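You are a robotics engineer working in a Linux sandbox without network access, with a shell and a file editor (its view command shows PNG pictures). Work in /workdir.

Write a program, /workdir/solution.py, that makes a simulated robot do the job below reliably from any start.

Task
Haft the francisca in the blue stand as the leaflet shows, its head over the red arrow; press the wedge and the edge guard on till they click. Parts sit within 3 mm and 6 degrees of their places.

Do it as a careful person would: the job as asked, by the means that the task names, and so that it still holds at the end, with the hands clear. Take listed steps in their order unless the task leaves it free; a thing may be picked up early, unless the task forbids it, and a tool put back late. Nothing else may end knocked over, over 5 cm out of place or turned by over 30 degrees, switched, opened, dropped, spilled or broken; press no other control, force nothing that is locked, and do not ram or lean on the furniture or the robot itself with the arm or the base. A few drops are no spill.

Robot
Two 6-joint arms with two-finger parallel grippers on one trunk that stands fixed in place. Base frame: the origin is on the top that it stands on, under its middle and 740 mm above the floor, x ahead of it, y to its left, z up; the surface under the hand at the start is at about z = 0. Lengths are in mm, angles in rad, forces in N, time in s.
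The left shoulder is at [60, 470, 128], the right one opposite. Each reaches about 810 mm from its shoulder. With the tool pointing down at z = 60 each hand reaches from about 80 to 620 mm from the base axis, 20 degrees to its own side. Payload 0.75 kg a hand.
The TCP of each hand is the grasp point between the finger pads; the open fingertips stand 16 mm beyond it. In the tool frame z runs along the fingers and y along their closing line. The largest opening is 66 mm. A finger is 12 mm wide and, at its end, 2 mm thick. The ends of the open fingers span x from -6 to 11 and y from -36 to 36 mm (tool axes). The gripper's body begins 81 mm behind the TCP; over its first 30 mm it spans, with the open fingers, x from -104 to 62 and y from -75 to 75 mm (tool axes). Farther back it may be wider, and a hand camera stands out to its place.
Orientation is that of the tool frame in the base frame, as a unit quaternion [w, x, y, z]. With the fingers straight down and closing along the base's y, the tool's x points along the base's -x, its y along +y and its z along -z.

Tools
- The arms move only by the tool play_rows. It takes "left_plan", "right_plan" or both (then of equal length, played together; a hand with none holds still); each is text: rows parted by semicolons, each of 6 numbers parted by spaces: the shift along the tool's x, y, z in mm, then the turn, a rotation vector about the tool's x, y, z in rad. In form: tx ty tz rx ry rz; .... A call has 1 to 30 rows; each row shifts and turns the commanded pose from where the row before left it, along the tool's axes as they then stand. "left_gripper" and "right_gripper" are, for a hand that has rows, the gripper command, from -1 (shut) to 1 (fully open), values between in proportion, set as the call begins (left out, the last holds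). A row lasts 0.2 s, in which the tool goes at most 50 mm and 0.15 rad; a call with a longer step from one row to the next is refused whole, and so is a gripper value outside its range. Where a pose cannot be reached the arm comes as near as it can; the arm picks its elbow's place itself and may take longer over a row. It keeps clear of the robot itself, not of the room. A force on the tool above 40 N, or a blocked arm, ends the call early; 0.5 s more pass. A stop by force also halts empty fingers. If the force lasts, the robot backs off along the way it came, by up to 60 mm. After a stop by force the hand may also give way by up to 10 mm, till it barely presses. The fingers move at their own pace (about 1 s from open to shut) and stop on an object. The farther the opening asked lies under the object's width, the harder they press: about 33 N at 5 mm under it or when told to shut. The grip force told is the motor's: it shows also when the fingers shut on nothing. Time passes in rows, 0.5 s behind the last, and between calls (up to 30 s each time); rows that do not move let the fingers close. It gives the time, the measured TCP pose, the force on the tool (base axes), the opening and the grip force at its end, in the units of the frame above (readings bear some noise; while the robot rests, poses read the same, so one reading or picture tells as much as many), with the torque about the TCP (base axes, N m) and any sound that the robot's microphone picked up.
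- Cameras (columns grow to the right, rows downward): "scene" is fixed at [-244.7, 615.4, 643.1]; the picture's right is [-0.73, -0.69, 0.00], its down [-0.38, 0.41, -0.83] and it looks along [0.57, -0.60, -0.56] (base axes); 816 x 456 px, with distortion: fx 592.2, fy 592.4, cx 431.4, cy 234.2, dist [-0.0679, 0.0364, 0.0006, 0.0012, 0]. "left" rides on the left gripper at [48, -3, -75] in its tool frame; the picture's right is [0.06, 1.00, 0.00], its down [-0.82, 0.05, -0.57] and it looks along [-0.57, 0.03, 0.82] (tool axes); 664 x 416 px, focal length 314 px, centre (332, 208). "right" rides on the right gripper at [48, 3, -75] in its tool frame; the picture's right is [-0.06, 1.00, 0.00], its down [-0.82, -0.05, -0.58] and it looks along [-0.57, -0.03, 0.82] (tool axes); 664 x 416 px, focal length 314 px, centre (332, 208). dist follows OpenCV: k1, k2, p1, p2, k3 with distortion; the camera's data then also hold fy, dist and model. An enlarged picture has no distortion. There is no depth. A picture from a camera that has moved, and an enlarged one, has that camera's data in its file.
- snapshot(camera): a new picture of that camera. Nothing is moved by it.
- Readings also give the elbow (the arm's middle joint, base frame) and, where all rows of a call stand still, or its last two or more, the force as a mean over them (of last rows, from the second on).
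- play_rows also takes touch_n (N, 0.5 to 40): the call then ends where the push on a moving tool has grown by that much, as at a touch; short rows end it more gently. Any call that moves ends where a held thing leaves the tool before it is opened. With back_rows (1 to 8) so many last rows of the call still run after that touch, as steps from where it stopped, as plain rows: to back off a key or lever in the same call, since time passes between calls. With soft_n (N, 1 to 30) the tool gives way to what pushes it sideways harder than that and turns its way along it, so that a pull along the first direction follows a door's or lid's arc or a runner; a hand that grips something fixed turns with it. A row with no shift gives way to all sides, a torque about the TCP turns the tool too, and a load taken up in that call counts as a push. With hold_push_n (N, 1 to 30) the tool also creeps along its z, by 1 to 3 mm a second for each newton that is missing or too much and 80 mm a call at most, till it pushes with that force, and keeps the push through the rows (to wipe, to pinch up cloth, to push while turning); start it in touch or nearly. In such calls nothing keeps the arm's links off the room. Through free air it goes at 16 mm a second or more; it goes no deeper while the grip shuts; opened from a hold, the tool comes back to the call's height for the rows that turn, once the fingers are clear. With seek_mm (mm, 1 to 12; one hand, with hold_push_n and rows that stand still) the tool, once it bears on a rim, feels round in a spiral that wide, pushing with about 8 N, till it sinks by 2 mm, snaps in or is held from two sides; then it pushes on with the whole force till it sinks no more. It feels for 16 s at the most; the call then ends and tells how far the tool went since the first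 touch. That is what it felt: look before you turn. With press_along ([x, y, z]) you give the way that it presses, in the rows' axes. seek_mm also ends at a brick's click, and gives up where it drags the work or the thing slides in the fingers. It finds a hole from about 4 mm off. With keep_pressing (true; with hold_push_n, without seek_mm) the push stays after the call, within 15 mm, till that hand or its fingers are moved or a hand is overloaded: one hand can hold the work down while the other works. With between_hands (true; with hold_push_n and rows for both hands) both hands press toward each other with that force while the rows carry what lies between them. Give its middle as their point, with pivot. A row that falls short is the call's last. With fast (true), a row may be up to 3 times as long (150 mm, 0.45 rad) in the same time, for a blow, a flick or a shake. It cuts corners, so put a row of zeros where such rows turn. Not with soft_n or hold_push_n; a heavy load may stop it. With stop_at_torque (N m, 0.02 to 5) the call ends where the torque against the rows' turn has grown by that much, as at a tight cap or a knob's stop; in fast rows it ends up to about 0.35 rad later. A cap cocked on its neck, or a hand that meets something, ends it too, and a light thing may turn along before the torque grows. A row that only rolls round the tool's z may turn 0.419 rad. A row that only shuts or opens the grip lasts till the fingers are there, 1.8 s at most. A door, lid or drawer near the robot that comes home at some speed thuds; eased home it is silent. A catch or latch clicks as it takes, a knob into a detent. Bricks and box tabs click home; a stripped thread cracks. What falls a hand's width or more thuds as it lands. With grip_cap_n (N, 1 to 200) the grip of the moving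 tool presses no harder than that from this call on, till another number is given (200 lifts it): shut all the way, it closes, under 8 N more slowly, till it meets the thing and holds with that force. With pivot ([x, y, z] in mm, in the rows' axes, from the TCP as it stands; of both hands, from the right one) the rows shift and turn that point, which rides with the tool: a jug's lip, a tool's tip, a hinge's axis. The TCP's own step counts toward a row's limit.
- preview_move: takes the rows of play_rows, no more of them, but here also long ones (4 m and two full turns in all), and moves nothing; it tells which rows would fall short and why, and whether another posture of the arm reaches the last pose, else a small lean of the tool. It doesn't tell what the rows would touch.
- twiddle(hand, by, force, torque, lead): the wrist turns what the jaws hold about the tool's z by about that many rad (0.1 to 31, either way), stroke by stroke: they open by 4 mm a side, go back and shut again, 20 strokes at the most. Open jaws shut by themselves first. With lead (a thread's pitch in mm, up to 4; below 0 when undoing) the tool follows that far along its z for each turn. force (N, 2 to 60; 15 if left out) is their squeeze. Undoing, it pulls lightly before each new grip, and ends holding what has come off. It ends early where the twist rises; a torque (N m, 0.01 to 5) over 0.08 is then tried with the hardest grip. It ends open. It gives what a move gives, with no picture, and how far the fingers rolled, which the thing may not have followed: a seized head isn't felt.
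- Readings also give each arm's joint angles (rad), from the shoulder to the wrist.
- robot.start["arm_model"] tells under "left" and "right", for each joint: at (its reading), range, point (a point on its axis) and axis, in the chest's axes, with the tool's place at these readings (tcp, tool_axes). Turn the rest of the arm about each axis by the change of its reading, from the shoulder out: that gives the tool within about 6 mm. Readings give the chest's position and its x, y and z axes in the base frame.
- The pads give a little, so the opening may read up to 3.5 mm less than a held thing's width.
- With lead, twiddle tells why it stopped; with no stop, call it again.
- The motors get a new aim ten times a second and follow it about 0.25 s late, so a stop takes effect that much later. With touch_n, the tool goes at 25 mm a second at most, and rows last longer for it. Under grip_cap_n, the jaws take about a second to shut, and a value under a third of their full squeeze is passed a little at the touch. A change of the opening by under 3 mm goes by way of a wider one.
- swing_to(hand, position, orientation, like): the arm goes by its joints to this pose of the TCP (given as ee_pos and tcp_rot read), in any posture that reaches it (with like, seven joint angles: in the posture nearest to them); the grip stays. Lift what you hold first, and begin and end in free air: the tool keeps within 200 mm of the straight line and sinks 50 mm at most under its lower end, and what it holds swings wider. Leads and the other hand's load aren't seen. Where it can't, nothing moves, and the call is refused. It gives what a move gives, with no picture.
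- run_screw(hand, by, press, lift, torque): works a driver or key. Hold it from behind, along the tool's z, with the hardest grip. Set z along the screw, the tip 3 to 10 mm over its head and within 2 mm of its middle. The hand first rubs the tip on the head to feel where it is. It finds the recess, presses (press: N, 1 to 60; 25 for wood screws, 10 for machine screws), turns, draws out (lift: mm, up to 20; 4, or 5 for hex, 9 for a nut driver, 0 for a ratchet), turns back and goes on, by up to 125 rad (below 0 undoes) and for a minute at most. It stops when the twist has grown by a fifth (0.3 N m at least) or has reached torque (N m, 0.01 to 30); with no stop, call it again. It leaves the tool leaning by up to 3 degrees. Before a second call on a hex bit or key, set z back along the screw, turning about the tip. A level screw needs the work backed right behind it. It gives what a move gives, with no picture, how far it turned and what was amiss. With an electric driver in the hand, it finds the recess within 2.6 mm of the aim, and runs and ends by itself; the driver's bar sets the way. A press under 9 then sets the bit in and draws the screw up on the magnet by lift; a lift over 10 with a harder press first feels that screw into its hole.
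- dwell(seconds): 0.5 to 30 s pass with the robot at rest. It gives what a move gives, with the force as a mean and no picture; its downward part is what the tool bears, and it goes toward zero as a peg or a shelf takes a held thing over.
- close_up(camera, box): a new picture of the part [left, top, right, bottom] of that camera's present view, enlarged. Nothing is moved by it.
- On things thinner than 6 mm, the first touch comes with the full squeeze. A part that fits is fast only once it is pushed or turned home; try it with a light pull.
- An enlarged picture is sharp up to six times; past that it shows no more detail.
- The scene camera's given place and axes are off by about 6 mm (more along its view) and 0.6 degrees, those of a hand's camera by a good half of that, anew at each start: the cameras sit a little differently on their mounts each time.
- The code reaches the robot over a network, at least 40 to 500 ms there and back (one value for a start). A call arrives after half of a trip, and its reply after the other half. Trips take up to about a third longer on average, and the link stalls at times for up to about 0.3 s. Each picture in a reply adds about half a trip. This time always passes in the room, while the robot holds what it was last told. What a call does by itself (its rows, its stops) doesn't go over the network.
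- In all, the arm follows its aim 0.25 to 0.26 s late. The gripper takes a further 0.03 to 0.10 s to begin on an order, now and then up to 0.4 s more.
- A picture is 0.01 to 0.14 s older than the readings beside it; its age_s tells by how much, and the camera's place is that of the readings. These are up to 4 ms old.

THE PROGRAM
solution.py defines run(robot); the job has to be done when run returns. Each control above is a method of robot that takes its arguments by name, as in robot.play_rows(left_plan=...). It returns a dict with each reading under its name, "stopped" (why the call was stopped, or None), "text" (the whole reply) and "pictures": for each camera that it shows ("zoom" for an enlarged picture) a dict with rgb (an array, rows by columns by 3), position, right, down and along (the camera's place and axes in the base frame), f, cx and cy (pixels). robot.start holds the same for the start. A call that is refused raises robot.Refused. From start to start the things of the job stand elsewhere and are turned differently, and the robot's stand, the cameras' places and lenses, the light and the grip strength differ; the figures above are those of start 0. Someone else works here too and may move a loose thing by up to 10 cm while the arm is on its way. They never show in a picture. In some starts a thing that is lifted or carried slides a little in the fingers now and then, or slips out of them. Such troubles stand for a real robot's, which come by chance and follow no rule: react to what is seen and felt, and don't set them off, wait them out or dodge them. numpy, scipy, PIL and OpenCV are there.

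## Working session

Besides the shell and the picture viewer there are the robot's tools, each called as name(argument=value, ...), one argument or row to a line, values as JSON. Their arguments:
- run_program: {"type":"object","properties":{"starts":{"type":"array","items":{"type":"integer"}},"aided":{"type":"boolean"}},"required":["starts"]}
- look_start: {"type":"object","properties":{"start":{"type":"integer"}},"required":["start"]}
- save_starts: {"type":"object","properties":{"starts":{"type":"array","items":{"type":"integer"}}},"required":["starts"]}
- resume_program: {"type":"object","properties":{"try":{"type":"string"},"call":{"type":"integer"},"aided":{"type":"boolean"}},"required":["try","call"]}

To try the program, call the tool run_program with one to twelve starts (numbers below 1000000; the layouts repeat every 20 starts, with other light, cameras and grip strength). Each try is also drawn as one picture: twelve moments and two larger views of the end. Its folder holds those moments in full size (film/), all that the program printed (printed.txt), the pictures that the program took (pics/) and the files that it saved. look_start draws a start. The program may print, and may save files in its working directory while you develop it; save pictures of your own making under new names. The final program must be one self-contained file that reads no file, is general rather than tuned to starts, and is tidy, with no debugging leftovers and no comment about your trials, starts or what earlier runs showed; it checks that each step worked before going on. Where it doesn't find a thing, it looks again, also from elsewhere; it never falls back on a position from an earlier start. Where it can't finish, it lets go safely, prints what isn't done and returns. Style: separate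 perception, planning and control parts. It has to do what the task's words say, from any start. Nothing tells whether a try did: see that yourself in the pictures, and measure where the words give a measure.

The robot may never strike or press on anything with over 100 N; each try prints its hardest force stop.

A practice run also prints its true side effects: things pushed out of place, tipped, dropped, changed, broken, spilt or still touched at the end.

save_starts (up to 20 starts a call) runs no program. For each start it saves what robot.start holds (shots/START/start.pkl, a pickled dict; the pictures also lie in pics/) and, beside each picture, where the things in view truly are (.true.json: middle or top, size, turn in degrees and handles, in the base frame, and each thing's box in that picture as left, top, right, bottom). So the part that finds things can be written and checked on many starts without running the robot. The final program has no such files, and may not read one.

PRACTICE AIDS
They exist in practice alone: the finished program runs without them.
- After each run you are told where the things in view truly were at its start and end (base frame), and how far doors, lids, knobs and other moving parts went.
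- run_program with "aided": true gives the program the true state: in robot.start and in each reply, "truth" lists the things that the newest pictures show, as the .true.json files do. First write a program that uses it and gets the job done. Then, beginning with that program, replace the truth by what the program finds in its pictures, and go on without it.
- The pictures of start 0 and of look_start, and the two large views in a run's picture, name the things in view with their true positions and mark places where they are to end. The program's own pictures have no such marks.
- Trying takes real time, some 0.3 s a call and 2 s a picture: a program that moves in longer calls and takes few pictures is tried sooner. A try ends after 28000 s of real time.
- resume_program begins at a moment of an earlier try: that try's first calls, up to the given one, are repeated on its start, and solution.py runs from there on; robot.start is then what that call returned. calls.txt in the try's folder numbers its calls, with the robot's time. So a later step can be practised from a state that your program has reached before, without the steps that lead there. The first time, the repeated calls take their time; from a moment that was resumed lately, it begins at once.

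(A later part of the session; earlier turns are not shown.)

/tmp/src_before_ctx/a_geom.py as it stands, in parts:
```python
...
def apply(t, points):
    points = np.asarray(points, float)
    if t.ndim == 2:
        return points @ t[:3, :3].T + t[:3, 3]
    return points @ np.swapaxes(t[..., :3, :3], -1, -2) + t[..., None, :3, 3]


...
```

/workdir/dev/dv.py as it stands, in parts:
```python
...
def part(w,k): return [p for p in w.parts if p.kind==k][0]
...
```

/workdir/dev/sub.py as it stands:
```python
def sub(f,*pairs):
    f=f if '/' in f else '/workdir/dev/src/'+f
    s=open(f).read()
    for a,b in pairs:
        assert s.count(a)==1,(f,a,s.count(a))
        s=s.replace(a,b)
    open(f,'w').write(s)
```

```bash
cd /workdir; ls; ls dev; wc -l dev/src/*.py; cat dev/drop.json; cat dev/mk.sh; cat solution.py
```

```text
dev
pics
runs
shots
solution.py
start0
__pycache__
a.txt
b.txt
bp.py
colours.pkl
d17.pkl
drop.json
drops.py
dump.py
dv.py
e1.py
e10.py
e11.py
e12.py
e13.py
e14.py
e15.py
e16.py
e17.py
e18.py
e19.py
e2.py
e20.py
e21.py
e3.py
e4.py
e40.py
e5.py
e6.py
e7.py
e8.py
e9.py
ex.py
full.py
kin0.py
lag.py
lib.py
log0.py
mk.sh
mont.py
ov.py
pb.py
rp.py
shape.py
sm.sh
src
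sub.py
t1.py
t10.py
t11.py
t12.py
t13.py
t14.py
t15.py
t16.py
t17.py
t18.py
t19.py
t2.pkl
t2.py
t20.py
t21.py
t22.py
t23.py
t24.py
t25.py
t26.py
t27.py
t28.py
t29.py
t3.py
t30.py
t31.py
t32.py
t4.pkl
t4.py
t40.py
t41.py
t42.py
t43.py
t44.py
t45.py
t46.py
t5.pkl
t5.py
t50.py
t51.py
t52.py
t53.py
t54.py
t6.py
t60.py
t61.py
t62.py
t63.py
t64.py
t65.py
t66.py
t67.py
t68.py
t69.py
t7.py
t70.py
t71.py
t72.py
t73.py
t74.py
t75.py
t8.py
t80.py
t81.py
t82.py
t83.py
t84.py
t85.py
t9.py
vw.py
xp.py
   171 dev/src/a_geom.py
    73 dev/src/b_mesh.py
   175 dev/src/c_models.py
   315 dev/src/d_fit.py
   137 dev/src/d_paint.py
   251 dev/src/e_world.py
    88 dev/src/f_eyes.py
   476 dev/src/f_find.py
   152 dev/src/g_plan.py
   312 dev/src/h_grasp.py
    67 dev/src/i_search.py
   148 dev/src/k_control.py
   111 dev/src/l_survey.py
   369 dev/src/m_handle.py
    84 dev/src/n_job.py
  2929 total
{"11": [["haft",0.1],["wedge",0.1]], "12": [["head",0.4],["guard",0.1]], "15": [["haft",0.3],["wedge",0.25]], "18": [["head",0.0],["grip",0.2]]}
#!/bin/bash
cat > /workdir/solution.py <<EOT
import sys
sys.path.insert(0,'/workdir/dev')
def run(robot):
    import $1
    $1.main(robot)
EOT
import sys
sys.path.insert(0,'/workdir/dev')
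def run(robot):
    import full
    full.main(robot)
```

```bash
cd /workdir/dev; cat src/f_find.py
```

```text
# ======================================================================================
# Perception: finding the things
# ======================================================================================

def frame(x0, x1, y0, y1, z, nx, ny):
    return np.vstack([spread(x0, x1, y0, y1, z, nx, 2), spread(x0, x1, y0, y1, z, 2, ny)])


STAND_MARKS = [(BLUE, 2, spread(-38, 38, -85, 30, 8, 3, 6)), (RED, 1, spread(0, 0, -88, -52, 8, 1, 4)),
               (WOOD, 1, frame(-62, 62, -127, 72, 0, 4, 6)),
               (WOOD, -1, frame(-60, 70, 150, 330, 10, 4, 5)), (WOOD, 0.5, frame(-84, 94, 126, 354, 0, 4, 5)),
               (WOOD, -1, frame(-80, 70, -395, -225, 10, 4, 5)), (WOOD, 0.5, frame(-104, 94, -419, -201, 0, 4, 5))]
LEAFLET_MARKS = [(PAPER, 1, apply(PANEL, frame(-198, 198, 14, 280, 0, 10, 7)[:, [0, 2, 1]])),
                 (PAPER, -1, apply(PANEL, frame(-226, 226, -16, 309, 0, 10, 7)[:, [0, 2, 1]]))]
HALF_CIRCLE = rot_z(np.linspace(-90, 90, 9) * DEG)[:, :, 0]
FOOT_MARKS = [(WOOD, -1, np.vstack([HALF_CIRCLE[1:-1] * 48 + z * Z for z in (8, 22, 36)])),
              (WOOD, 1, np.vstack([HALF_CIRCLE * 56, spread(0, 0, -56, 56, 25, 1, 2)]))]


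def best_place(views, marks, xs, ys, yaws):
    """The place on the table at which marks of given paints agree best with the views, and how well (to 1)."""
    places, layers, found = np.array(list(itertools.product(xs, ys, [0.0]))), [], []
    for view in views:
        clear = ~covered(view, view.blockers, 6)
        layers += [(view, (np.float32(view.paints[paint]) * 2 - 1) * clear * weight, clear * abs(weight), points)
                   for paint, weight, points in marks]
    for yaw in yaws:
        score = sum(view.sample(layer, places[:, None] + points @ rot_z(yaw).T).mean(1) for view, layer, _, points in layers)
        found.append((score.max(), pose(places[score.argmax()], rot_z(yaw))))
    score, t = max(found, key=first)
    return score / (0.3 + sum(view.sample(clear, apply(t, points)).mean() for view, _, clear, points in layers)), t


def set_on_table(node, t, mm, deg):
    node.t = t
    node.expect(t, [mm, mm, 0.1], [0.02, 0.02, deg])


def without(view, body):
    other = copy.copy(view)
    other.blockers = [blocker for blocker in view.blockers if blocker.mesh is not body.mesh]
    return other


def aim_by_foot(camera, views):
    """Turns the scene camera so that the trunk's foot shows where it stands, going by its colour or by its edges."""
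    camera.t, view, found = camera.prior, views[-1], []
    eye = camera.t[:3, 3]
    score, t = best_place(views, FOOT_MARKS, range(-60, 61, 3), range(-60, 61, 3), [np.arctan2(eye[1], eye[0])])
    shift, _, _ = best_shift(view, [Body(TRUNK_FOOT)], 30, shrink=1.0)
    for ray, favour in ((t[:3, 3] * (score > 0.3) - eye, 0.12), (view.rays(view.project(np.zeros(3))[0] + shift), 0)):
        camera.t = turned(camera.prior, log_rot(turn_onto(ray, -eye)), eye)
        found.append((Fit(views, [Body(TRUNK_FOOT)], [camera], (8, 5, 3)).support() + favour, camera.t))
    camera.t = max(found, key=first)[1]


def find_stand(world, views):
    """Finds the stand with its boards in views of the scene camera."""
    bare, camera = [without(view, world.trunk) for view in views], world.scene
    aim_by_foot(camera, bare)
    score, t = best_place(views, STAND_MARKS, range(120, 560, 9), range(-250, 260, 9), np.arange(-40, 41, 2.5) * DEG)
    set_on_table(world.stand, t, 20, 3)
    Fit(views, world.fixtures, [world.stand], (12, 6))
    fit = Fit(bare, [*world.fixtures, Body(TRUNK_FOOT)], [world.stand, camera], (8, 5, 3))
    return score > 0.3 and fit.support() > 0.35


def find_leaflet(world, views):
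    yaws = np.arange(-150, -29, 5) * DEG
    score, t = best_place(views, LEAFLET_MARKS, range(250, 700, 12), range(-500, 510, 12), yaws)
    if score > 0.3:
        world.leaflet = Body(LEAFLET, Node(t))
        set_on_table(world.leaflet.chain[0], t, 20, 4)
        Fit(views, [world.leaflet], world.leaflet.chain, (20, 10, 5))
    return score > 0.3


UPRIGHT, LYING, ON_END = np.eye(3), rot_x(np.pi / 2), rot_y(np.pi / 2)
RESTS = {"haft": [LYING], "ring": [UPRIGHT, LYING], "grip": [UPRIGHT, LYING], "collar": [UPRIGHT, LYING],
         "head": [LYING, LYING.T, UPRIGHT, LYING @ LYING], "wedge": [LYING, ON_END], "guard": [UPRIGHT, LYING, ON_END]}


def shift_grid(reach, spacing, heights):
    steps = np.arange(-reach, reach + 0.1, spacing)
    return np.array(list(itertools.product(steps, steps, heights)), float)


def lay(mesh, patches, rot, middle, shifts):
    """The best of the shifted places for a mesh that is turned so and rests near the table, with its score."""
    t = pose(middle - rot @ mesh.middle, rot)
    lowest = apply(t, mesh.v)[:, 2].min()
    t[2, 3] += np.clip(lowest, 0, 24) - lowest
    score = sum(patch.sums(patch.evidence, mesh, t, shifts) for patch in patches)
    score -= 1e6 * (np.clip(lowest, 0, 24) + shifts[:, 2] < -2.5)
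    return score.max(), shifted(t, shifts[score.argmax()])


def best_lie(kind, patches, point):
    """The pose in which a part's silhouettes fit the patches best: as it would rest, or tilted from there."""
    mesh, near = MESHES[kind], shift_grid(6, 1.5, (-4, -2, 0, 2, 4))
    wide = shift_grid(3 * int(8 + mesh.radius / 15), 3, (0, 4, 9, 15))
    yaws = np.arange(0, 360 if kind in PLACES else 180, 15) * DEG
    found = []
    for rest in RESTS[kind]:
        _, t = max((lay(mesh, patches, rot_z(yaw) @ rest, point * [1, 1, -9], wide) for yaw in yaws), key=first)
        best = lay(mesh, patches, t[:3, :3], apply(t, mesh.middle), near)
        for axes, angles, share in (([Z], (8, 4), 1.0), ([X, Y, Z], (20, 10, 5), 0.95)):
            for angle in angles:
                for _ in range(4):
                    t = best[1]
                    tried = max((lay(mesh, patches, exp_rot(sign * axis * angle * DEG) @ t[:3, :3],
                                     apply(t, mesh.middle), near) for axis in axes for sign in (1, -1)), key=first)
                    if tried[0] <= best[0] + 1:
                        break
                    best = tried
            found.append((best[0] - (1 - share) * abs(best[0]), best[1]))
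    return max(found, key=first)


class Tracer:
    """The edges of a view that the known things do not account for: they show a part that is coloured like its ground."""

    def __init__(self, view, world):
        maps, triangles = edge_maps(view, 2) - 0.3, view.triangles(world.bodies())
        known = np.zeros(maps.shape, np.uint8)
        for body in filter(view.may_show, world.fixtures):
            points, normals, _, _ = edge_points(view, body, triangles, 2000)
            u, v = (view.pixels(points) // 2).astype(int).T
            known[(direction_bins(normals) + [[-1], [0], [1]]) % 8, v, u] = 1
        free = cv2.resize(np.uint8(~covered(view, world.known_parts() + view.blockers, 2)), maps.shape[:0:-1])
        maps *= [free * (1 - cv2.dilate(layer, np.ones((5, 5)))) for layer in known]
        self.view, self.maps = view, np.pad(maps, ((0, 0), (1, 1), (1, 1)))

    def scores(self, mesh, t, moves):
        """How well these edges bear out a mesh at a pose after each of some small moves."""
        view, last = self.view, np.array(self.maps.shape[:0:-1]) - 1
        points, normals, _, _ = edge_points(view, Body(mesh, Node(t)), np.zeros((0, 3, 3)), 50)
        pixels = view.pixels(apply(inv(view.t) @ moves @ view.t, points))
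        u, v = np.moveaxis(np.clip(pixels / 2 + 1.25, 0, last).astype(int), -1, 0)
        return self.maps[direction_bins(normals), v, u].sum(1) / 50

    def proposals(self, kind, tiles, reach):
        """The few unlike poses, round some points of the ground, in which a lying part would show most of these edges."""
        mesh, (pixels, depths), found, kept = MESHES[kind], self.view.project(tiles), [], []
        grid = np.array(list(itertools.product(*(np.arange(-reach, reach + 1, d) for d in (3, max(3, mesh.radius / 8))), [0])))
        for turn, rest in itertools.product(rot_z(np.arange(0, np.pi, min(8 / mesh.radius, 0.2))), RESTS[kind]):
            moves = pose(grid @ turn.T)
            for tile in tiles[self.view.inside(pixels, -20) & (depths > 100) & (depths < 700)]:
                t = pose(tile + 1.2 * abs(rest[2] @ mesh.high) * Z, turn @ rest) @ pose(-mesh.middle)
                scores = self.scores(mesh, t, moves)
                found.append((scores.max(), moves[scores.argmax()] @ t))
        for _, t in sorted(found, key=first, reverse=True):
            steps = [inv(other) @ t for other in kept]
            if len(kept) < 5 and all(np.hypot(*apply(d, mesh.middle)[:2]) > 12 or abs(d[2, 2]) < 0.98 for d in steps):
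                kept.append(t)
        return kept


def place_in_depth(tracers, mesh, t):
    """The pose that shows much like t in the first tracer's view and suits all of them best."""
    random, radius, ends = np.random.default_rng(0), mesh.radius, np.outer([0, mesh.high[2]], Z)
    for count, far, aside in ((4000, 1, 0.5), (1500, 0.5, 1), (800, 0.2, 0.7), (500, 0.08, 0.4)):
        middle = apply(t, mesh.middle)
        sight = unit(middle - tracers[0].view.t[:3, 3])
        side = unit(cross(sight, t[:3, 2]))
        d = np.vstack([np.zeros(5), random.uniform(-1, 1, (count, 5))])
        shifts = d[:, :3] @ [far * radius * 0.2 * sight, far * radius * 0.6 * t[:3, 2], aside * 4 * side]
        turns = Rotation.from_rotvec(d[:, 3:] @ [far * 0.2 * side, aside * 5 / radius * sight])
        moves = pose(middle + shifts, turns.as_matrix()) @ pose(-middle)
        sunk = apply(moves @ t, ends)[..., 2].min(1) < mesh.high[1] / 3
        t = moves[(sum(tracer.scores(mesh, t, moves) for tracer in tracers) - 9 * sunk).argmax()] @ t
    return t


def rested(world, t):
    """The pose in which the haft, lying on its flat side along the same line, rests on the table and the fixtures."""
    along, balance = unit(t[:3, 2] * [1, 1, 0]), apply(t, HAFT_BALANCE * Z) * [1, 1, 0]
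    flat = pose(balance - HAFT_BALANCE * along, np.c_[cross(Z, along), Z, along])
    points, slopes = apply(flat, PART_POINTS["haft"] * [0.6, 1, 1]), np.linspace(-0.45, 0.45, 181)
    heights = (world.ground(points) - points[:, 2] - np.outer(slopes, (points - balance) @ along)).max(1)
    return shifted(turned(flat, cross(along, Z) * slopes[heights.argmin()], balance), heights.min() * Z)


def rest_haft(world, haft, views, score):
    """A lying haft's height shows poorly: takes it to be at rest, unless it shows much better higher up."""
    free, guesses = haft.t, [rested(world, rested(world, haft.t) @ pose((x, 0, z))) for x in (0, 7, -7) for z in (0, 12, -12)]
    haft.put(guesses[0], mm=[3, 3, 1.2], deg=[0.5, 0.5, 4])
    if best_guess(views, haft, guesses, world.bodies()) < score - 0.12 and apply(free - haft.t, HAFT_BALANCE * Z)[2] > 0:
        haft.put(free, mm=2.5, deg=2)


def end_for_end(mesh, t):
    return [t @ pose(mesh.middle) @ turn @ pose(-mesh.middle) for turn in HALF_TURNS[::3]]


class Change:
    """What is new in the scene camera's view since an earlier one that had a part in its own place."""

    def __init__(self, world, part, view, earlier):
        ratios = np.log((view.smooth + 12) / (earlier.smooth + 12))
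        size = np.abs(ratios - np.median(ratios, (0, 1))).max(2)
        before = Body(part.mesh, Node(world.stand.t @ PLACES[part.kind]))
        clear = ~covered(view, [before, *view.blockers, *earlier.blockers], 12)
        self.world, self.view, self.layer = world, view, np.where(size > 0.06, 1, -1) * clear
        _, _, stats, pixels = cv2.connectedComponentsWithStats(np.uint8((size > 0.1) & clear))
        points = view.on_level(pixels, world.ground(view.on_level(pixels, 10)) + 5)
        areas = stats[:, 4] * (view.project(points)[1] / view.f) ** 2
        able = (areas > 4 * part.mesh.radius) & (areas < 200 * part.mesh.radius) & on_table(points)
        self.points = points[able][np.argsort(-areas[able])[:3]]

    def agreement(self, mesh, t):
        """From -1 where nothing is new at a mesh's pose to 1 where all is; 0 where that cannot be seen."""
        points = apply(t, mesh.specks)
        return (self.view.sample(self.layer, points) * self.view.shows(points + 3 * Z, self.world.bodies())).mean()


def on_table(points):
    return (points[..., 0] > -110) & (points[..., 0] < 680) & (np.abs(points[..., 1]) < 600)


class Finder:
    """Gathers views of the table and finds the missing parts in them by colour, outline, edges and change."""

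    def __init__(self, world, scene, earlier):
        """Begins with a view of the scene camera, and has its earlier ones for some kinds of parts."""
        self.world, self.wide, self.close, self.tried = world, [scene], [], []
        self.changes = {part.kind: Change(world, part, scene, earlier[part.kind])
                        for part in self.missing() if part.kind in earlier}
        self.loose, self.blobs = functools.cache(self.unexplained), functools.cache(self.find_blobs)
        self.tracer, self.traces = functools.cache(lambda view: Tracer(view, world)), functools.cache(self.find_traces)

    def missing(self):
        return [part for part in self.world.parts if not part.known]

    def unexplained(self, view, paint):
        """Where a view shows a paint that no known part accounts for."""
        return (view.paints[paint] > 0.5) & ~covered(view, self.world.explained(view, paint), 3.5)

    def find_blobs(self, view):
        """Paint and place (at the height of a low part) of the unexplained blots, the largest first."""
        free, found = ~covered(view, [self.world.leaflet] if self.world.leaflet else [], 4), []
        for paint in sorted({part.paint for part in self.missing()} - {WOOD}):
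            mask = np.uint8(self.loose(view, paint) & free)
            count, labels = cv2.connectedComponents(cv2.morphologyEx(mask, cv2.MORPH_CLOSE, np.ones((4, 4))))
            areas, us, vs = (np.bincount(labels[rows, columns], weights, count) for weights in (None, columns, rows))
            for k in np.nonzero(areas > 12)[0]:
                point = view.on_level(np.array([us[k], vs[k]]) / areas[k], 18)
                area = areas[k] * (view.project(point)[1] / view.f) ** 2
                if (900 if paint == STEEL else 70) < area < 12000 and on_table(point):
                    found.append((area, paint, point))
        return [(paint, point) for _, paint, point in sorted(found, key=first, reverse=True)]

    def votes(self, paint, points):
        """For each wide view and point: how much of the paint lies round it, or -1 where it is out of sight."""
        found = []
        for view in self.wide:
            table = cv2.integral(np.uint8(self.loose(view, paint)))
            pixels, depth = view.project(points)
            half = 20 * view.f / np.maximum(depth, 50)[:, None]
            (u0, v0), (u1, v1) = (np.clip(pixels + s * half, 0, view.size).astype(int).T for s in (-1, 1))
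            share = (table[v1, u1] + table[v0, u0] - table[v0, u1] - table[v1, u0]) / (4 * half[:, 0] ** 2)
            found.append(np.where(view.shows(points, self.world.known_parts()) & (depth < 1200), share, -1))
        return np.array(found)

    def sightings(self):
        """The blots that the views agree on: paint, point, and the views that show it."""
        found = []
        for view in self.wide[::-1]:
            for paint, point in self.blobs(view):
                if any(paint == other and np.linalg.norm(point - at) < 20 for other, at, _ in found):
                    continue
                points = view.on_level(view.project(point)[0], np.arange(6.0, 62, 5))
                votes = self.votes(paint, points)
                k = np.where(votes < 0, 0, np.sqrt(np.abs(votes)) - 0.2).sum(0).argmax()
                views = [other for other, vote in zip(self.wide, votes[:, k]) if vote > 0.05]
                if len(views) > 0.55 * (votes[:, k] >= 0).sum():
                    found.append((paint, points[k], views))
        return found

    def sharpest(self, point, views):
        """Up to four views of a point, from unlike sides and enlarged where there are such."""
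        def room(view):
            pixel, depth = view.project(point)
            return view.f / depth * view.inside(pixel, 22 * view.f / depth) + 0.01
        rest = [max([view] + [near for near in self.close if near.chain == view.chain], key=room) for view in views]
        chosen = []
        while rest and len(chosen) < 4:
            view = max(rest, key=lambda v: np.sqrt(room(v)) * min([1.0] + [parting(point, v, c) for c in chosen]))
            rest.remove(view)
            chosen.append(view)
        return chosen

    def identify(self, paint, point, views):
        """Tries the missing parts of a paint at a point, and notes the one that fits."""
        world, parts = self.world, {part.kind: part for part in self.missing() if part.paint == paint}
        kinds = [kind for kind, mesh in MESHES.items() if mesh.paint[0] == paint and (kind in parts or kind not in PLACES)]
        radius = max(MESHES[kind].radius for kind in kinds) * 1.2 + 45
        patches = [Patch(view, point, radius, paint, world.explained(view, paint), world.known_parts()) for view in views]
        _, t, kind = max(((*best_lie(kind, patches, point), kind) for kind in kinds), key=first)
        fill, seen = np.array([patch.agreement(MESHES[kind], t) for patch in patches]).T
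        if kind not in parts or np.sort(seen)[-2] < 0.5 or fill @ seen < 0.5 * seen.sum():
            return False
        return self.note(parts[kind], t, views)

    def note(self, part, t, views):
        """Takes a part to be near a pose. Those whose colour is no sure sign must be borne out by their edges too."""
        part.put(t, mm=2.5, deg=7)
        score = best_guess(views, part, [t], self.world.bodies(), list(dict.fromkeys(view.chain[0] for view in views)))
        if part.kind == "haft" and abs(t[2, 2]) < 0.5:
            rest_haft(self.world, part, views, score)
        part.known = part.kind not in PLACES or score > 0.55
        turn_spine(part, views)
        for memory in (self.loose, self.blobs, self.tracer):
            memory.cache_clear()
        return part.known

    def news(self, kind):
        """The points at which the scene has changed while a part of this kind went missing."""
        return self.changes[kind].points if kind in self.changes else np.zeros((0, 3))

    def wishes(self, view):
        """What a view should enlarge, as points with a border: its blots, and where the wedge may be if that is missing."""
        found = [(point, 60) for _, point, views in self.sightings() if view in views][:6]
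        if any(part.kind == "wedge" for part in self.missing()):
            found += [(point, 60) for point in self.news("wedge")] + [(apply(self.world.stand.t, [-5, -310, 10]), 95)]
        return found

    def find_traces(self, view, kind):
        """Poses that a view's edges suggest for the haft anywhere, or for the wedge at a change or on its board."""
        propose = functools.partial(self.tracer(view).proposals, kind)
        if kind == "wedge":
            board = apply(self.world.stand.t, spread(-45, 35, -355, -265, 10, 2, 2))
            return propose(self.news(kind) - 5 * Z, 18) + propose(board, 60)
        return propose(self.news(kind) - 5 * Z, 90) + propose(spread(0, 600, -500, 500, 0, 7, 11), 60) if kind == "haft" else []

    def witnesses(self, mesh, t):
        """The views that show most of a mesh at a pose."""
        return [view for view in self.wide if view.shows(apply(t, mesh.specks[:40]), self.world.known_parts()).mean() > 0.55]

    def guesses(self, part):
        """The poses to try by edges: where a part was last, in or above its own place, and what the newest views suggest."""
        place = self.world.stand.t @ PLACES[part.kind]
        yield from [part.t, place, shifted(place, 10 * Z), shifted(place, 20 * Z)]
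        for view in self.wide[1:][-3:]:
            for t in self.traces(view, part.kind):
                tracers = [self.tracer(other) for other in dict.fromkeys([view, *self.witnesses(part.mesh, t)[:4]])]
                for way in end_for_end(part.mesh, t) if len(tracers) > 1 else ():
                    yield place_in_depth(tracers, part.mesh, way)

    def judge(self, part, t):
        """How well a part near a pose is borne out (less where few views show it large), the fitted pose, the views."""
        middle, trial = apply(t, part.mesh.middle), Part(part.kind, part.base, part.home, part.gates)
        views = self.sharpest(middle, self.witnesses(part.mesh, t))
        large = sum(view.f * part.mesh.radius > 36 * view.project(middle)[1] for view in views)
        trial.put(t, mm=4, deg=4)
        score = best_guess(views, trial, [t], self.world.bodies()) - 0.1 * max(3 - large, 0)
        if part.kind in self.changes:
            score += 0.2 * self.changes[part.kind].agreement(part.mesh, trial.t)
        return score, trial.t, views

    def trace(self, part):
        """Notes a part where it is borne out well. Else returns the sightings of it that are worth a look."""
        mesh, judge = part.mesh, functools.partial(self.judge, part)
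        _, t, _ = max(map(judge, self.guesses(part)), key=first)
        slides = [way @ pose(k * mesh.radius / 10 * Z) for way in end_for_end(mesh, t) for k in range(-5, 6)]
        score, t, views = max(map(judge, slides if part.kind == "haft" else end_for_end(mesh, t)), key=first)
        if score > np.interp(len(self.wide), (4, 10), (0.8, 0.68)) and self.note(part, t, views):
            return []
        return ([(part.paint, point, self.wide[-1:]) for point in self.news(part.kind)]
                + [(part.paint, apply(t, mesh.middle), views)] * (score > 0.4))

    def solve(self):
        """Places all missing parts that the views tell enough about. Returns the sightings that are left."""
        while self.missing():
            left = self.sightings()
            for paint, point, views in left:
                tried = any(count == len(views) and np.linalg.norm(point - at) < 15 for at, count in self.tried)
                if not tried and max(parting(point, a, b) for a in views for b in views) > 18 * DEG:
                    if self.identify(paint, point, self.sharpest(point, views)):
                        break
                    self.tried.append((point, len(views)))
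            else:
                return left + [sighting for part in self.missing() if part.kind in PLACES for sighting in self.trace(part)]
        return []


def parting(point, a, b):
    """The angle between two views of a point."""
    return angle_between(a.t[:3, 3] - point, b.t[:3, 3] - point)


RIVETS = np.array([[(x + dx, 7.5, 7 + dz) for dx in range(-3, 4) for dz in range(-2, 3)] for x in (-36, 0, 36)])


def spine_evidence(guard, views):
    """Above 0 where the yellow rivets show on the side that is taken for the guard's spine."""
    evidence = 0.5 * guard.t[2, 2]
    for view in views:
        eye = unit(apply(inv(guard.t), view.t[:3, 3]))
        yellow = np.clip(view.table[1] - colours(view.smooth)[..., 1] - 0.1, 0, 0.4)
        for sign in (1, -1):
            rivets = view.sample(yellow, apply(guard.t, RIVETS * [1, np.sign(eye[1]), sign]))
            evidence += sign * rivets.max(1).sum() * min(2 * abs(eye[1]), 1)
    return evidence


def turn_spine(guard, views):
    """Turns the guard's model over where the views tell so: its outline is the same both ways up."""
    if guard.kind == "guard" and spine_evidence(guard, views) < 0:
        guard.put(guard.t @ HALF_TURNS[2], mm=2, deg=5)


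def lookalikes(part):
    """The poses that look much like a part's own from above: a tube's when rolled, the wedge's end for end."""
    if part.kind == "wedge":
        return end_for_end(part.mesh, part.t)
    return [part.t @ pose(rot=rot_z(a * DEG)) for a in (0, 45, 90, 135)]


def nudges(part):
    """The poses that a part may have if it lies a little off on the table."""
    middle = apply(part.t, part.mesh.middle)
    return [shifted(turned(part.t, turn / part.mesh.radius * Z, middle), [x, y, 0])
            for turn in (0, 5, -5) for x in (0, 5, -5) for y in (0, 5, -5)]


def slips(part, tool):
    """The poses into which a part may have slid or turned between the pads."""
    pad, gripped = apply(tool, PAD), tool @ part.node.prior
    lengthwise = (18, -18, 28, -28) if part.kind == "haft" and part.failed_picks else ()
    return ([shifted(turned(gripped, tool[:3, 1] * angle * DEG, pad), tool[:3, :3] @ [x, 0, z])
             for angle in (0, 12, -12, 25, -25, 40, -40) for x in (0, 8, -8) for z in (0, 8, -8)]
            + [gripped @ pose(slide * Z) for slide in lengthwise])


def misfits(part):
    """The poses that a part may have on its base: caught on the way in, or the guard swung with the head."""
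    if part.kind == "guard":
        return [part.base.t @ pose(rot=rot_z(a * DEG)) @ part.home for a in (0, 2, -2, 4, -4, 6, -6, 9, -9)]
    return [part.seat(short) for short in np.arange(0, part.gates[0] + 1, 8)]


def best_guess(views, part, guesses, others, cameras=(), favour=0.03):
    """Fits a part from each guess and leaves it at the fit that the views bear out best, favouring the first.

    A guess gains nothing by lying outside a view that shows the first one.
    """
    found, starts, node, count = [], [camera.t for camera in cameras], part.node, 0
    for k, t in enumerate(guesses):
        node.t = node.prior = inv(chain_pose(part.chain[:-1])) @ t
        scores = likenesses(Fit(views, [part], [node, *cameras], (7, 4, 2, 1.2), others, 160), part, others)
        count = count if k else len(scores)
        score = float(np.mean(scores + [0.4] * (count - len(scores)) or [0.0]))
        found.append((score + favour * (k == 0), score, node.t, node.t if k else node.prior))
        for camera, start in zip(cameras, starts):
            camera.t = start
    _, score, node.t, node.prior = max(found, key=first)
    return score


def lay_flat(world, part):
    """Sets a part down flat where it is nearly so, has even ground and leans on no other part."""
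    t, mesh = part.t, part.mesh
    ups = [t[:3, 2], unit(Z - t[2, 2] * t[:3, 2])] if part.kind in TUBES else t[:3, :3].T
    up = max((axis * np.sign(axis[2]) for axis in ups), key=lambda axis: axis[2])
    flat = turned(t, log_rot(turn_onto(up, Z)), apply(t, mesh.middle))
    points = apply(flat, mesh.v)
    ground = world.ground(points)
    rise = ground.max() - points[:, 2].min()
    others = [solid for other in world.known_parts([part]) for solid in other.solids()]
    if (angle_between(up, Z) * mesh.radius < 5.5 and np.ptp(ground) < 1 and abs(rise) < 7
            and clearance(apply(t, PART_POINTS[part.kind]), others) > 3):
        part.put(shifted(flat, rise * Z), mm=[3, 3, 0.3], deg=[0.5, 0.5, 8])
```

```bash
cd /workdir/dev; cat sub.py; python - <<'E'
from sub import sub
sub('src/f_find.py',("""[(part.paint, apply(t, mesh.middle), views)] * (score > 0.4))""","""[(part.paint, apply(t, mesh.middle), views)] * bool(score > 0.4))"""))
E
cat t82.py; cat t74.py; cat t85.py; cat t30.py; cat full.py; cat lib.py
```

```text
def sub(f,*pairs):
    f=f if '/' in f else '/workdir/dev/src/'+f
    s=open(f).read()
    for a,b in pairs:
        assert s.count(a)==1,(f,a,s.count(a))
        s=s.replace(a,b)
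    open(f,'w').write(s)
"""finder on the logged views that follow a state: t82.py run:state:kind[:last call]"""
from dv import *
class One:
    def snapshot(s,**k): return s.d
    close_up=snapshot
def bg(views,part,g,*a,**k):
    x=bg0(views,part,g,*a,**k); S.append((round(x,2),len(views),int(np.linalg.norm(apply(part.t,part.mesh.middle)-C)))); return x
bg0=lib.best_guess; lib.best_guess=bg; ims=[]
def idf(f,paint,pt,v): x=id0(f,paint,pt,v); I.append((pt.round().tolist(),len(v),x)); return x
id0=Finder.identify; Finder.identify=idf
for a in sys.argv[1:]:
    run,st,kind,*last=a.split(':'); run=glob.glob(f'/workdir/runs/{run}*')[0]
    k,n,w,samples,prep,arms,lens=pickle.load(open(f'{run}/state{int(st):02d}.pkl','rb')); L=readlog(run+'/log.pkl')
    for p in w.parts: p.mesh=MESHES[p.kind]
    r=One(); r.start={'pictures':lens}; e=Eyes(r,w); e.samples=samples; f=None; w.walls=[x.moved(w.stand.t) for x in WALLS]; p=[q for q in w.parts if q.kind==kind and not q.known][0]
    end=int(last[0]) if last else n+40; T=[t for m,kk,d in L[n:end] for t in d.get('truth',[]) if kind in t['name']]; C=np.array(T[-1]['centre'],float); node=None
    def solve():
        global S,I
        S=[]; I=[]; t0=time.time(); f.solve(); print(a,len(f.wide),len(f.close),'%.0fs'%(time.time()-t0),sorted(S,reverse=True)[:4],I,flush=True)
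    for m,kk,d in L[n+1:end]:
        if m=='snapshot':
            if f: solve()
            if p.known: break
            r.d=withrgb(d); v=e.view(kk['camera']); node=w.scene
            if kk['camera']!='scene': e.locate_hand(kk['camera'],v); node=Node(v.t,1.5,0.4)
            if f: f.wide.append(v.freeze(node))
            else:
                v.freeze(node); r.d=withrgb([d for m,kk,d in L[:14] if m=='snapshot' and kk['camera']=='scene'][1]); b=e.view('scene').freeze(node); f=Finder(w,v,{kind:b} if kind!='head' else {}); print('news',f.news(kind).round().tolist(),C)
        elif m=='close_up': r.d=withrgb(d); f.close.append(e.zoom(kk['camera'],v.on_level(v.size/2,0)[None],60).freeze(node))
        else: w.update(d)
    if not p.known: solve()
    if p.known: lay_flat(w,p)
    print('  =>',p.known,(apply(p.t,p.mesh.middle)-C).round(1),'tilt',round(angle_between(p.t[:3,2],Z)/DEG),T[-1]['tilt'],flush=True)
    if p.known:
        c=Planner(w).direct(p); print('   plan',c and (c.side,round(c.cost,1),c.opening))
        ims+=[cv2.resize(overlay(v,[p],count=300),(664,416)) for v in f.wide[-2:]]
if ims: sheet(ims,2)
from t70 import *
def bg(views,part,g,*a,**k):
    x=bg0(views,part,g,*a,**k); S.append((round(x,2),len(views),int(np.linalg.norm(apply(part.t,part.mesh.middle)-C)))); return x
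bg0=lib.best_guess; lib.best_guess=bg; ims=[]
def idf(f,paint,pt,v): x=id0(f,paint,pt,v); I.append((pt.round().tolist(),len(v),x)); return x
id0=Finder.identify; Finder.identify=idf
for a in sys.argv[1:]:
    s,kind=a.split(':'); w,views,before,at,T=load(f'039_start{s}'); tr=[t for t in T if kind in t['name']][-1]; C=np.array(tr['centre'],float); p=part(w,kind); p.known=False
    for q in w.parts:
        if not q.known and q is not p: q.put(pose((900,900,0)))
    before.chain=views[0][1].chain; f=Finder(w,views[0][1],{'haft':before,'wedge':before}); print('news',f.news(kind).round().tolist(),C)
    for k,v in sorted(views[1:],key=lambda kv:kv[0]!=kind):
        f.wide.append(v); S=[]; I=[]; t0=time.time(); left=f.solve()
        print(a,len(f.wide),'%.0fs'%(time.time()-t0),sorted(S,reverse=True)[:4],I,flush=True)
        if p.known: break
    print('  =>',p.known,(apply(p.t,p.mesh.middle)-C).round(1),'tilt',round(angle_between(p.t[:3,2],Z)/DEG),tr['tilt'],flush=True)
    if p.known:
        v=min([v for k,v in views[1:] if v.shows(C[None],border=20)[0]] or [views[0][1]],key=lambda v:v.project(C)[1]); px,d=v.project(C); h=(p.mesh.radius+15)*v.f/d*3
        M=np.array([[150/h,0,150-150/h*(px[0]*3+1)],[0,150/h,150-150/h*(px[1]*3+1)]]); ims.append(cv2.warpAffine(cv2.dilate(overlay(v,[p],up=3,count=200),np.ones((2,2))),M,(300,300)))
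if ims: sheet(ims,4,name=os.environ.get('N','a'))
from dv import *
for run,st in (('041_start92',11),('041_start98',12)):
    k,n,w,*_=pickle.load(open(f'/workdir/runs/{run}/state{st}.pkl','rb')); p=part(w,'head'); p.known=True; pl=Planner(w); S=pl.solids_at_turn(p)
    tools,widths,costs=grasps('head'); zc=np.abs(tools[:,2,1])>0.9; print(len(tools),zc.sum())
    for side in HANDS:
        for i in np.nonzero(zc)[0]:
            t=p.t@tools[i]
            if t[2,2]>-0.1: continue
            g=p.seat()@tools[i]
            print(side,tools[i][:3,2].round(2),tools[i][:3,1].round(0),'pick',joint_room(inverse(side,t)).round(2),hand_clearance(t[None],widths[i:i+1]+10,S,True).round(1),'seat',joint_room(inverse(side,g)).round(2),hand_clearance(g[None],widths[i:i+1]+10,S,True).round(1)) if joint_room(inverse(side,t))>0 else 0
from dv import *
hp=lambda t:(round(np.arctan2(t[1,2],t[0,2])/DEG),round(-np.arcsin(t[2,2])/DEG))
NOISE=int(os.environ.get('NOISE',0)); MOVE=int(os.environ.get('MOVE',0))
def jitter(p,rng):
    t=shifted(p.t,rng.normal(size=3)*[1.5,1.5,0.8])
    t=turned(t,rng.normal(size=3)*DEG*[1,1,2],t[:3,3])
    if p.kind in TUBES and abs(t[2,2])<0.9: t=t@pose(rot=rot_z(rng.uniform(-12,12)*DEG))
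    p.put(t)
for s in map(int,sys.argv[1:]):
    st=pickle.load(open(f'../shots/{s%20}/start.pkl','rb')); w=World(st,st['pictures']); from_truth(w,full(s)); pl=Planner(w); t0=time.time(); log=[]
    rng=np.random.default_rng(s)
    for p in w.parts:
        if p.kind in TUBES and abs(p.t[2,2])<0.9 and p.t[2,3]>0:
            low=apply(p.t,p.mesh.v)[:,2].min()
        if NOISE and p.kind not in PLACES: jitter(p,rng); lay_flat(w,p)
    if MOVE:
        p=[q for q in w.parts if q.kind not in PLACES][rng.integers(5)]
        for _ in range(200):
            d=rng.uniform(-100,100,3)*[1,1,0]; t=shifted(p.t,d); pts=apply(t,p.mesh.v); g=w.ground(pts); t=shifted(t,(g.max()-pts[:,2].min())*Z)
            if 40<np.linalg.norm(d)<100 and np.ptp(g)<1 and clearance(apply(shifted(t,8*Z),PART_POINTS[p.kind]),w.solids([p]))>6:
                p.put(t); log.append('MOVED %s %s'%(p.kind,P(t))); break
    def do(c):
        p=c.part; log.append('%s%s %s %.1f'%(p.kind,'' if c.spot is None else '>'+str(P(c.spot).round().astype(int)),c.side[0],c.cost))
        if c.spot is None: p.put(p.seat()); p.fitted=True
        else: p.put(c.spot); p.moves+=1
    for p in w.parts:
        pl.choose_ring(p)
        for k in range(5):
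            c=pl.next_carry(p)
            if c is None: log.append('!!'+p.kind); break
            if c.spot is None: break
            do(c)
    log.append('|')
    for p in w.parts:
        if NOISE and p.kind not in PLACES: jitter(p,rng)
        pl.choose_ring(p)
        while not p.fitted:
            c=pl.next_carry(p)
            if c is None: log.append('!!'+p.kind); p.put(p.seat()); p.fitted=True; break
            do(c)
    print(s,round(time.time()-t0),'; '.join(l for l in log if '>' in l or '!' in l or l=='|' or 'MOVED' in l or float(l.split()[-1])>4.5),flush=True)
"""dev runner: the real job with logging"""
from dv import *
import lib,traceback
LOG=None; N=[0]; T0=time.time(); LIMIT=2700
def log(*a): print(*a,file=LOG,flush=True)
def wrap(cls,name,before=None,after=None):
    f=getattr(cls,name)
    def g(self,*a,**k):
        ctx=before(self,*a,**k) if before else None
        r=f(self,*a,**k)
        if after: after(self,r,ctx,*a,**k)
        return r
    setattr(cls,name,g)
def pic(name,views,bodies,w):
    ims=[overlay(v,bodies,w.known_parts()+w.fixtures,count=200) for v in views]; N[0]+=1
    ims=[cv2.resize(i,(664,416),interpolation=cv2.INTER_AREA) for i in ims]
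    if len(ims)>2: ims=[np.vstack([a,b]) for a,b in zip(ims[:2],ims[2:]+[0*ims[0]])]
    cv2.imwrite('o%03d_%s.jpg'%(N[0],name),np.hstack(ims)[:,:,::-1]); return N[0]
def ms(c): a,b,t=c.miss(); return 'short %.1f off %.1f turn %.1f'%(a,b,t/DEG)
TR={}
def tr(r,p):
    """estimate less truth"""
    c=apply(p.t,p.mesh.middle); T=[t for t in r.last.get('truth',[]) if p.kind==t['name'].split()[-1]]
    if not T: return ''
    t=min(T,key=lambda t:np.linalg.norm(c-t['centre'])); y=np.arctan2(p.t[1,0],p.t[0,0])/DEG; tilt=angle_between(p.t[:3,2],Z*np.sign(p.t[2,2]))/DEG
    return 'E%s y%.0f t%.0f/%s'%((c-t['centre']).round(1),(y-t['yaw']+90)%180-90,tilt,t['tilt'])
def instrument(r):
    def m_after(e,f,ctx,views,bodies,nodes):
        if not nodes: return
        k=pic(bodies[0].kind,views,bodies+e.world.fixtures,e.world)
        log('   fit',k,*['%s %s %s'%(b.kind,np.array([f.support(b,v) for v in views]),tr(r,b)) for b,t in zip(bodies,ctx[0]) if not b.fitted or b is bodies[0].base],'L %.2f'%likeness(f,bodies[0],e.world.bodies()),'arm',*['%.1f/%.1f'%(distance(t,a.t)[0],distance(t,a.t)[1]/DEG) for a,t in zip(e.world.arms.values(),ctx[1]) if a.node in f.free])
    wrap(Eyes,'measure',lambda e,v,b,n:([x.t for x in b],[a.t for a in e.world.arms.values()]),m_after)
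    bl0=lib.blind_line
    def bl(fit,views,part,bases,point,way):
        x=bl0(fit,views,part,bases,point,way); log('   blind',x,[(round(fit.found(v,[part],point,120)),round(fit.found(v,bases,point,70))) for v in views]); return x
    lib.blind_line=bl
    wrap(Eyes,'locate_hand',lambda e,s,v:e.world.arms[s].t,lambda e,x,c,s,v:log('  locate',s,x,G(c,e.world.arms[s].t)))
    wrap(Finder,'identify',None,lambda f,x,c,paint,pt,v:log('  identify',paint,pt.round(),len(v),x))
    wrap(Survey,'search',None,lambda s,x,c:log(' found',*['\n    %s %s %s'%(p.kind,P(p.t),tr(r,p)) for p in s.world.parts if not p.fitted and p.kind not in PLACES],'stand',P(s.world.stand.t),'call',r.n))
    wrap(Arm,'travel',lambda a,*g:r.n,lambda a,x,c,*g:log('  travel',a.side,P(a.state.t).round(),'err %.1f'%min(distance(t,a.state.t)[0] for t in g),'call',r.n))
    def h_before(h):
        c=h.carry; log('CARRY',h.part.kind,h.side,'cost %.1f'%c.cost,'spot',None if c.spot is None else P(c.spot),'w %.0f open %.0f back %.0f'%(c.width,c.opening,c.back),'grasp',P(c.grasp),'call',r.n,'t',r.last.get('clock'))
    wrap(Handler,'run',h_before)
    wrap(Handler,'take',lambda h:h.part.t@h.carry.grasp,lambda h,x,c:log('  take',G(c,h.arm.state.t),'width',h.arm.state.width))
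    def ch(h,x,c,v): log('   hold',pic('hold',v,[h.part],h.world) if len(v)==1 else '',round(likeness(Fit(v,[h.part],[],(1.2,),h.world.bodies()),h.part,h.world.bodies()),2),G(c,h.part.t),h.arm.state.width,tr(r,h.part))
    wrap(Handler,'check_hold',lambda h,v:h.part.t,ch)
    wrap(Handler,'measure',None,lambda h,x,c,g:log('  measure gate',g,ms(h.carry),'lean %.0f'%(distance(pose(),h.carry.lean)[1]/DEG)))
    wrap(Handler,'advance',None,lambda h,x,c,e,s:log('  advance',e,x,ms(h.carry),h.arm.state.force))
    wrap(Handler,'work_loose',lambda h,s:ms(h.carry),lambda h,x,c,s:log('  LOOSE',c,'->',x,ms(h.carry)))
    wrap(Handler,'press',lambda h,*a:r.n,lambda h,x,c,*a:log('  press',r.n-c,ms(h.carry),h.arm.state.force,h.world.sounds))
    wrap(Handler,'inspect',None,lambda h,x,c:log('  inspect',x,ms(h.carry),'twists',np.array([p.twist()/DEG for p in h.world.fitted_parts()+[h.part]]).round(1)))
    wrap(Handler,'align',lambda h,g:r.n,lambda h,x,c,g:log('  aligned',r.n-c,ms(h.carry)))
    def adv(j):
        j.k=getattr(j,'k',0)+1
        if time.time()-T0>LIMIT: raise KeyboardInterrupt
        pickle.dump((j.k,r.n,j.world,j.eyes.samples,j.prepared,{h:(a.joints,a.aim,a.aim_known) for h,a in j.arms.items()},r.start['pictures'] if 0 else {c:{**p,'rgb':np.zeros_like(p['rgb'])} for c,p in r.start['pictures'].items()}),open('state%02d.pkl'%j.k,'wb')); log('STATE',j.k,'call',r.n)
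    wrap(Job,'advance',adv)
    def att(j,action):
        def f():
            try: action()
            except Trouble: raise
            except Exception: log(traceback.format_exc()); print('EXC'); raise
        return att0(j,f)
    att0=Job.attempt; Job.attempt=att
    tinit=Trouble.__init__
    def ti(self,*a): log('  !! TROUBLE',*a,'call',r.n); Exception.__init__(self,*a)
    Trouble.__init__=ti
def forced_drops(r):
    lay=layout_of(r.start['truth']) if r.start.get('truth') else -1; plan=json.load(open('/workdir/dev/drop.json')) if os.path.exists('/workdir/dev/drop.json') else {}
    todo=list(plan.get(str(lay),[])); log('cwd',os.getcwd(),'layout',lay,'drops',todo); travel=Arm.travel
    def tv(a,*goals):
        held=a.state.held
        hit=[d for d in todo if held and d[0]==held.kind]
        if not hit: return travel(a,*goals)
        todo.remove(hit[0]); q=a.route(goals[0]); n=int(len(q)*hit[0][1])
        if n>1: a.follow(forward(a.side,q[1:n+1]),22.)
        log('  FORCED DROP',held.kind,P(held.t)); a.grip(a.state.width+14); a.robot.dwell(seconds=0.5); a.grip(0)
        raise Trouble('the %s was let fall'%held.kind)
    Arm.travel=tv
def main(robot):
    global LOG,T0
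    T0=time.time()
    os.system('cp -r /workdir/dev/src src'); LOG=open('dev.txt','w'); r=Rec(robot); instrument(r); forced_drops(r); t0=time.time(); c0=time.process_time()
    resume=open('/workdir/dev/resume.txt').read().strip() if os.path.exists('/workdir/dev/resume.txt') else ''
    try:
        if resume:
            k,n,w,samples,prep,arms,lens=pickle.load(open(resume,'rb')); r.n=n; r.start=dict(r.start,pictures=lens)
            w.keep_outs=WIDE_KEEP_OUTS; w.walls=[x.moved(w.stand.t) for x in WALLS]; j=Job.__new__(Job); j.k=k-1; j.world=w; j.eyes=Eyes(r,w); j.eyes.samples=samples; j.arms={h:Arm(r,w,h) for h in HANDS}; j.prepared=prep
            for h,a in j.arms.items(): a.joints,a.aim,a.aim_known=arms[h]
            j.survey=Survey(w,j.eyes,j.arms); j.survey.calibrated=True; j.troubles=collections.Counter(); j.planner=Planner(w)
            lib.Job=lambda robot:j
        lib.run(r)
    except BaseException: traceback.print_exc(file=sys.stdout)
    print('calls',r.n,'real',round(time.time()-t0),'cpu',round(time.process_time()-c0))
"""dev loader: executes the source parts in one namespace"""
import glob,os,json,pickle,sys
_d=os.path.dirname(os.path.abspath(__file__))
for _f in sorted(glob.glob(os.environ.get('SRC',_d+'/src')+'/*.py')):
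    exec(compile(open(_f).read(),_f,'exec'),globals())
np.set_printoptions(suppress=True,precision=2,linewidth=200)
def loadpic(f):
    c=json.load(open(f.replace('.png','.json'))); c={k:np.array(v) if isinstance(v,list) else v for k,v in c.items()}
    c['rgb']=cv2.imread(f)[:,:,::-1].copy(); return c
def campose(c):
    u,_,vt=np.linalg.svd(np.c_[c['right'],c['down'],c['along']]); return pose(c['position'],u@vt)
def overlay(view,bodies,others=(),up=1,gamma=0.7,count=900):
    im=(255*(view.rgb/255.)**gamma).astype(np.uint8)
    im=cv2.resize(im,None,fx=up,fy=up,interpolation=cv2.INTER_CUBIC)
    tri=view.triangles(dict.fromkeys([*bodies,*others,*view.blockers]))
    for b in bodies:
        if not view.may_show(b): continue
        p=edge_points(view,b,tri,count)[0]
        for u,v in (view.pixels(p)+.5)*up-.5: im[int(round(v)),int(round(u))]=(0,255,0) 
    return im
def sheet(ims,cols=2,name='a',scale=1):
    if scale!=1: ims=[cv2.resize(i,None,fx=scale,fy=scale,interpolation=cv2.INTER_AREA) for i in ims]
    h=max(i.shape[0] for i in ims); w=max(i.shape[1] for i in ims)
    W=np.zeros((h*((len(ims)+cols-1)//cols),w*cols,3),np.uint8)
    for k,i in enumerate(ims): W[h*(k//cols):h*(k//cols)+i.shape[0],w*(k%cols):w*(k%cols)+i.shape[1]]=i
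    cv2.imwrite(f'/workdir/pics/{name}.png',W[:,:,::-1])
def truth(s):
    return json.load(open(f'/workdir/shots/{s%20}/pics/000_scene.true.json'))['things']
```

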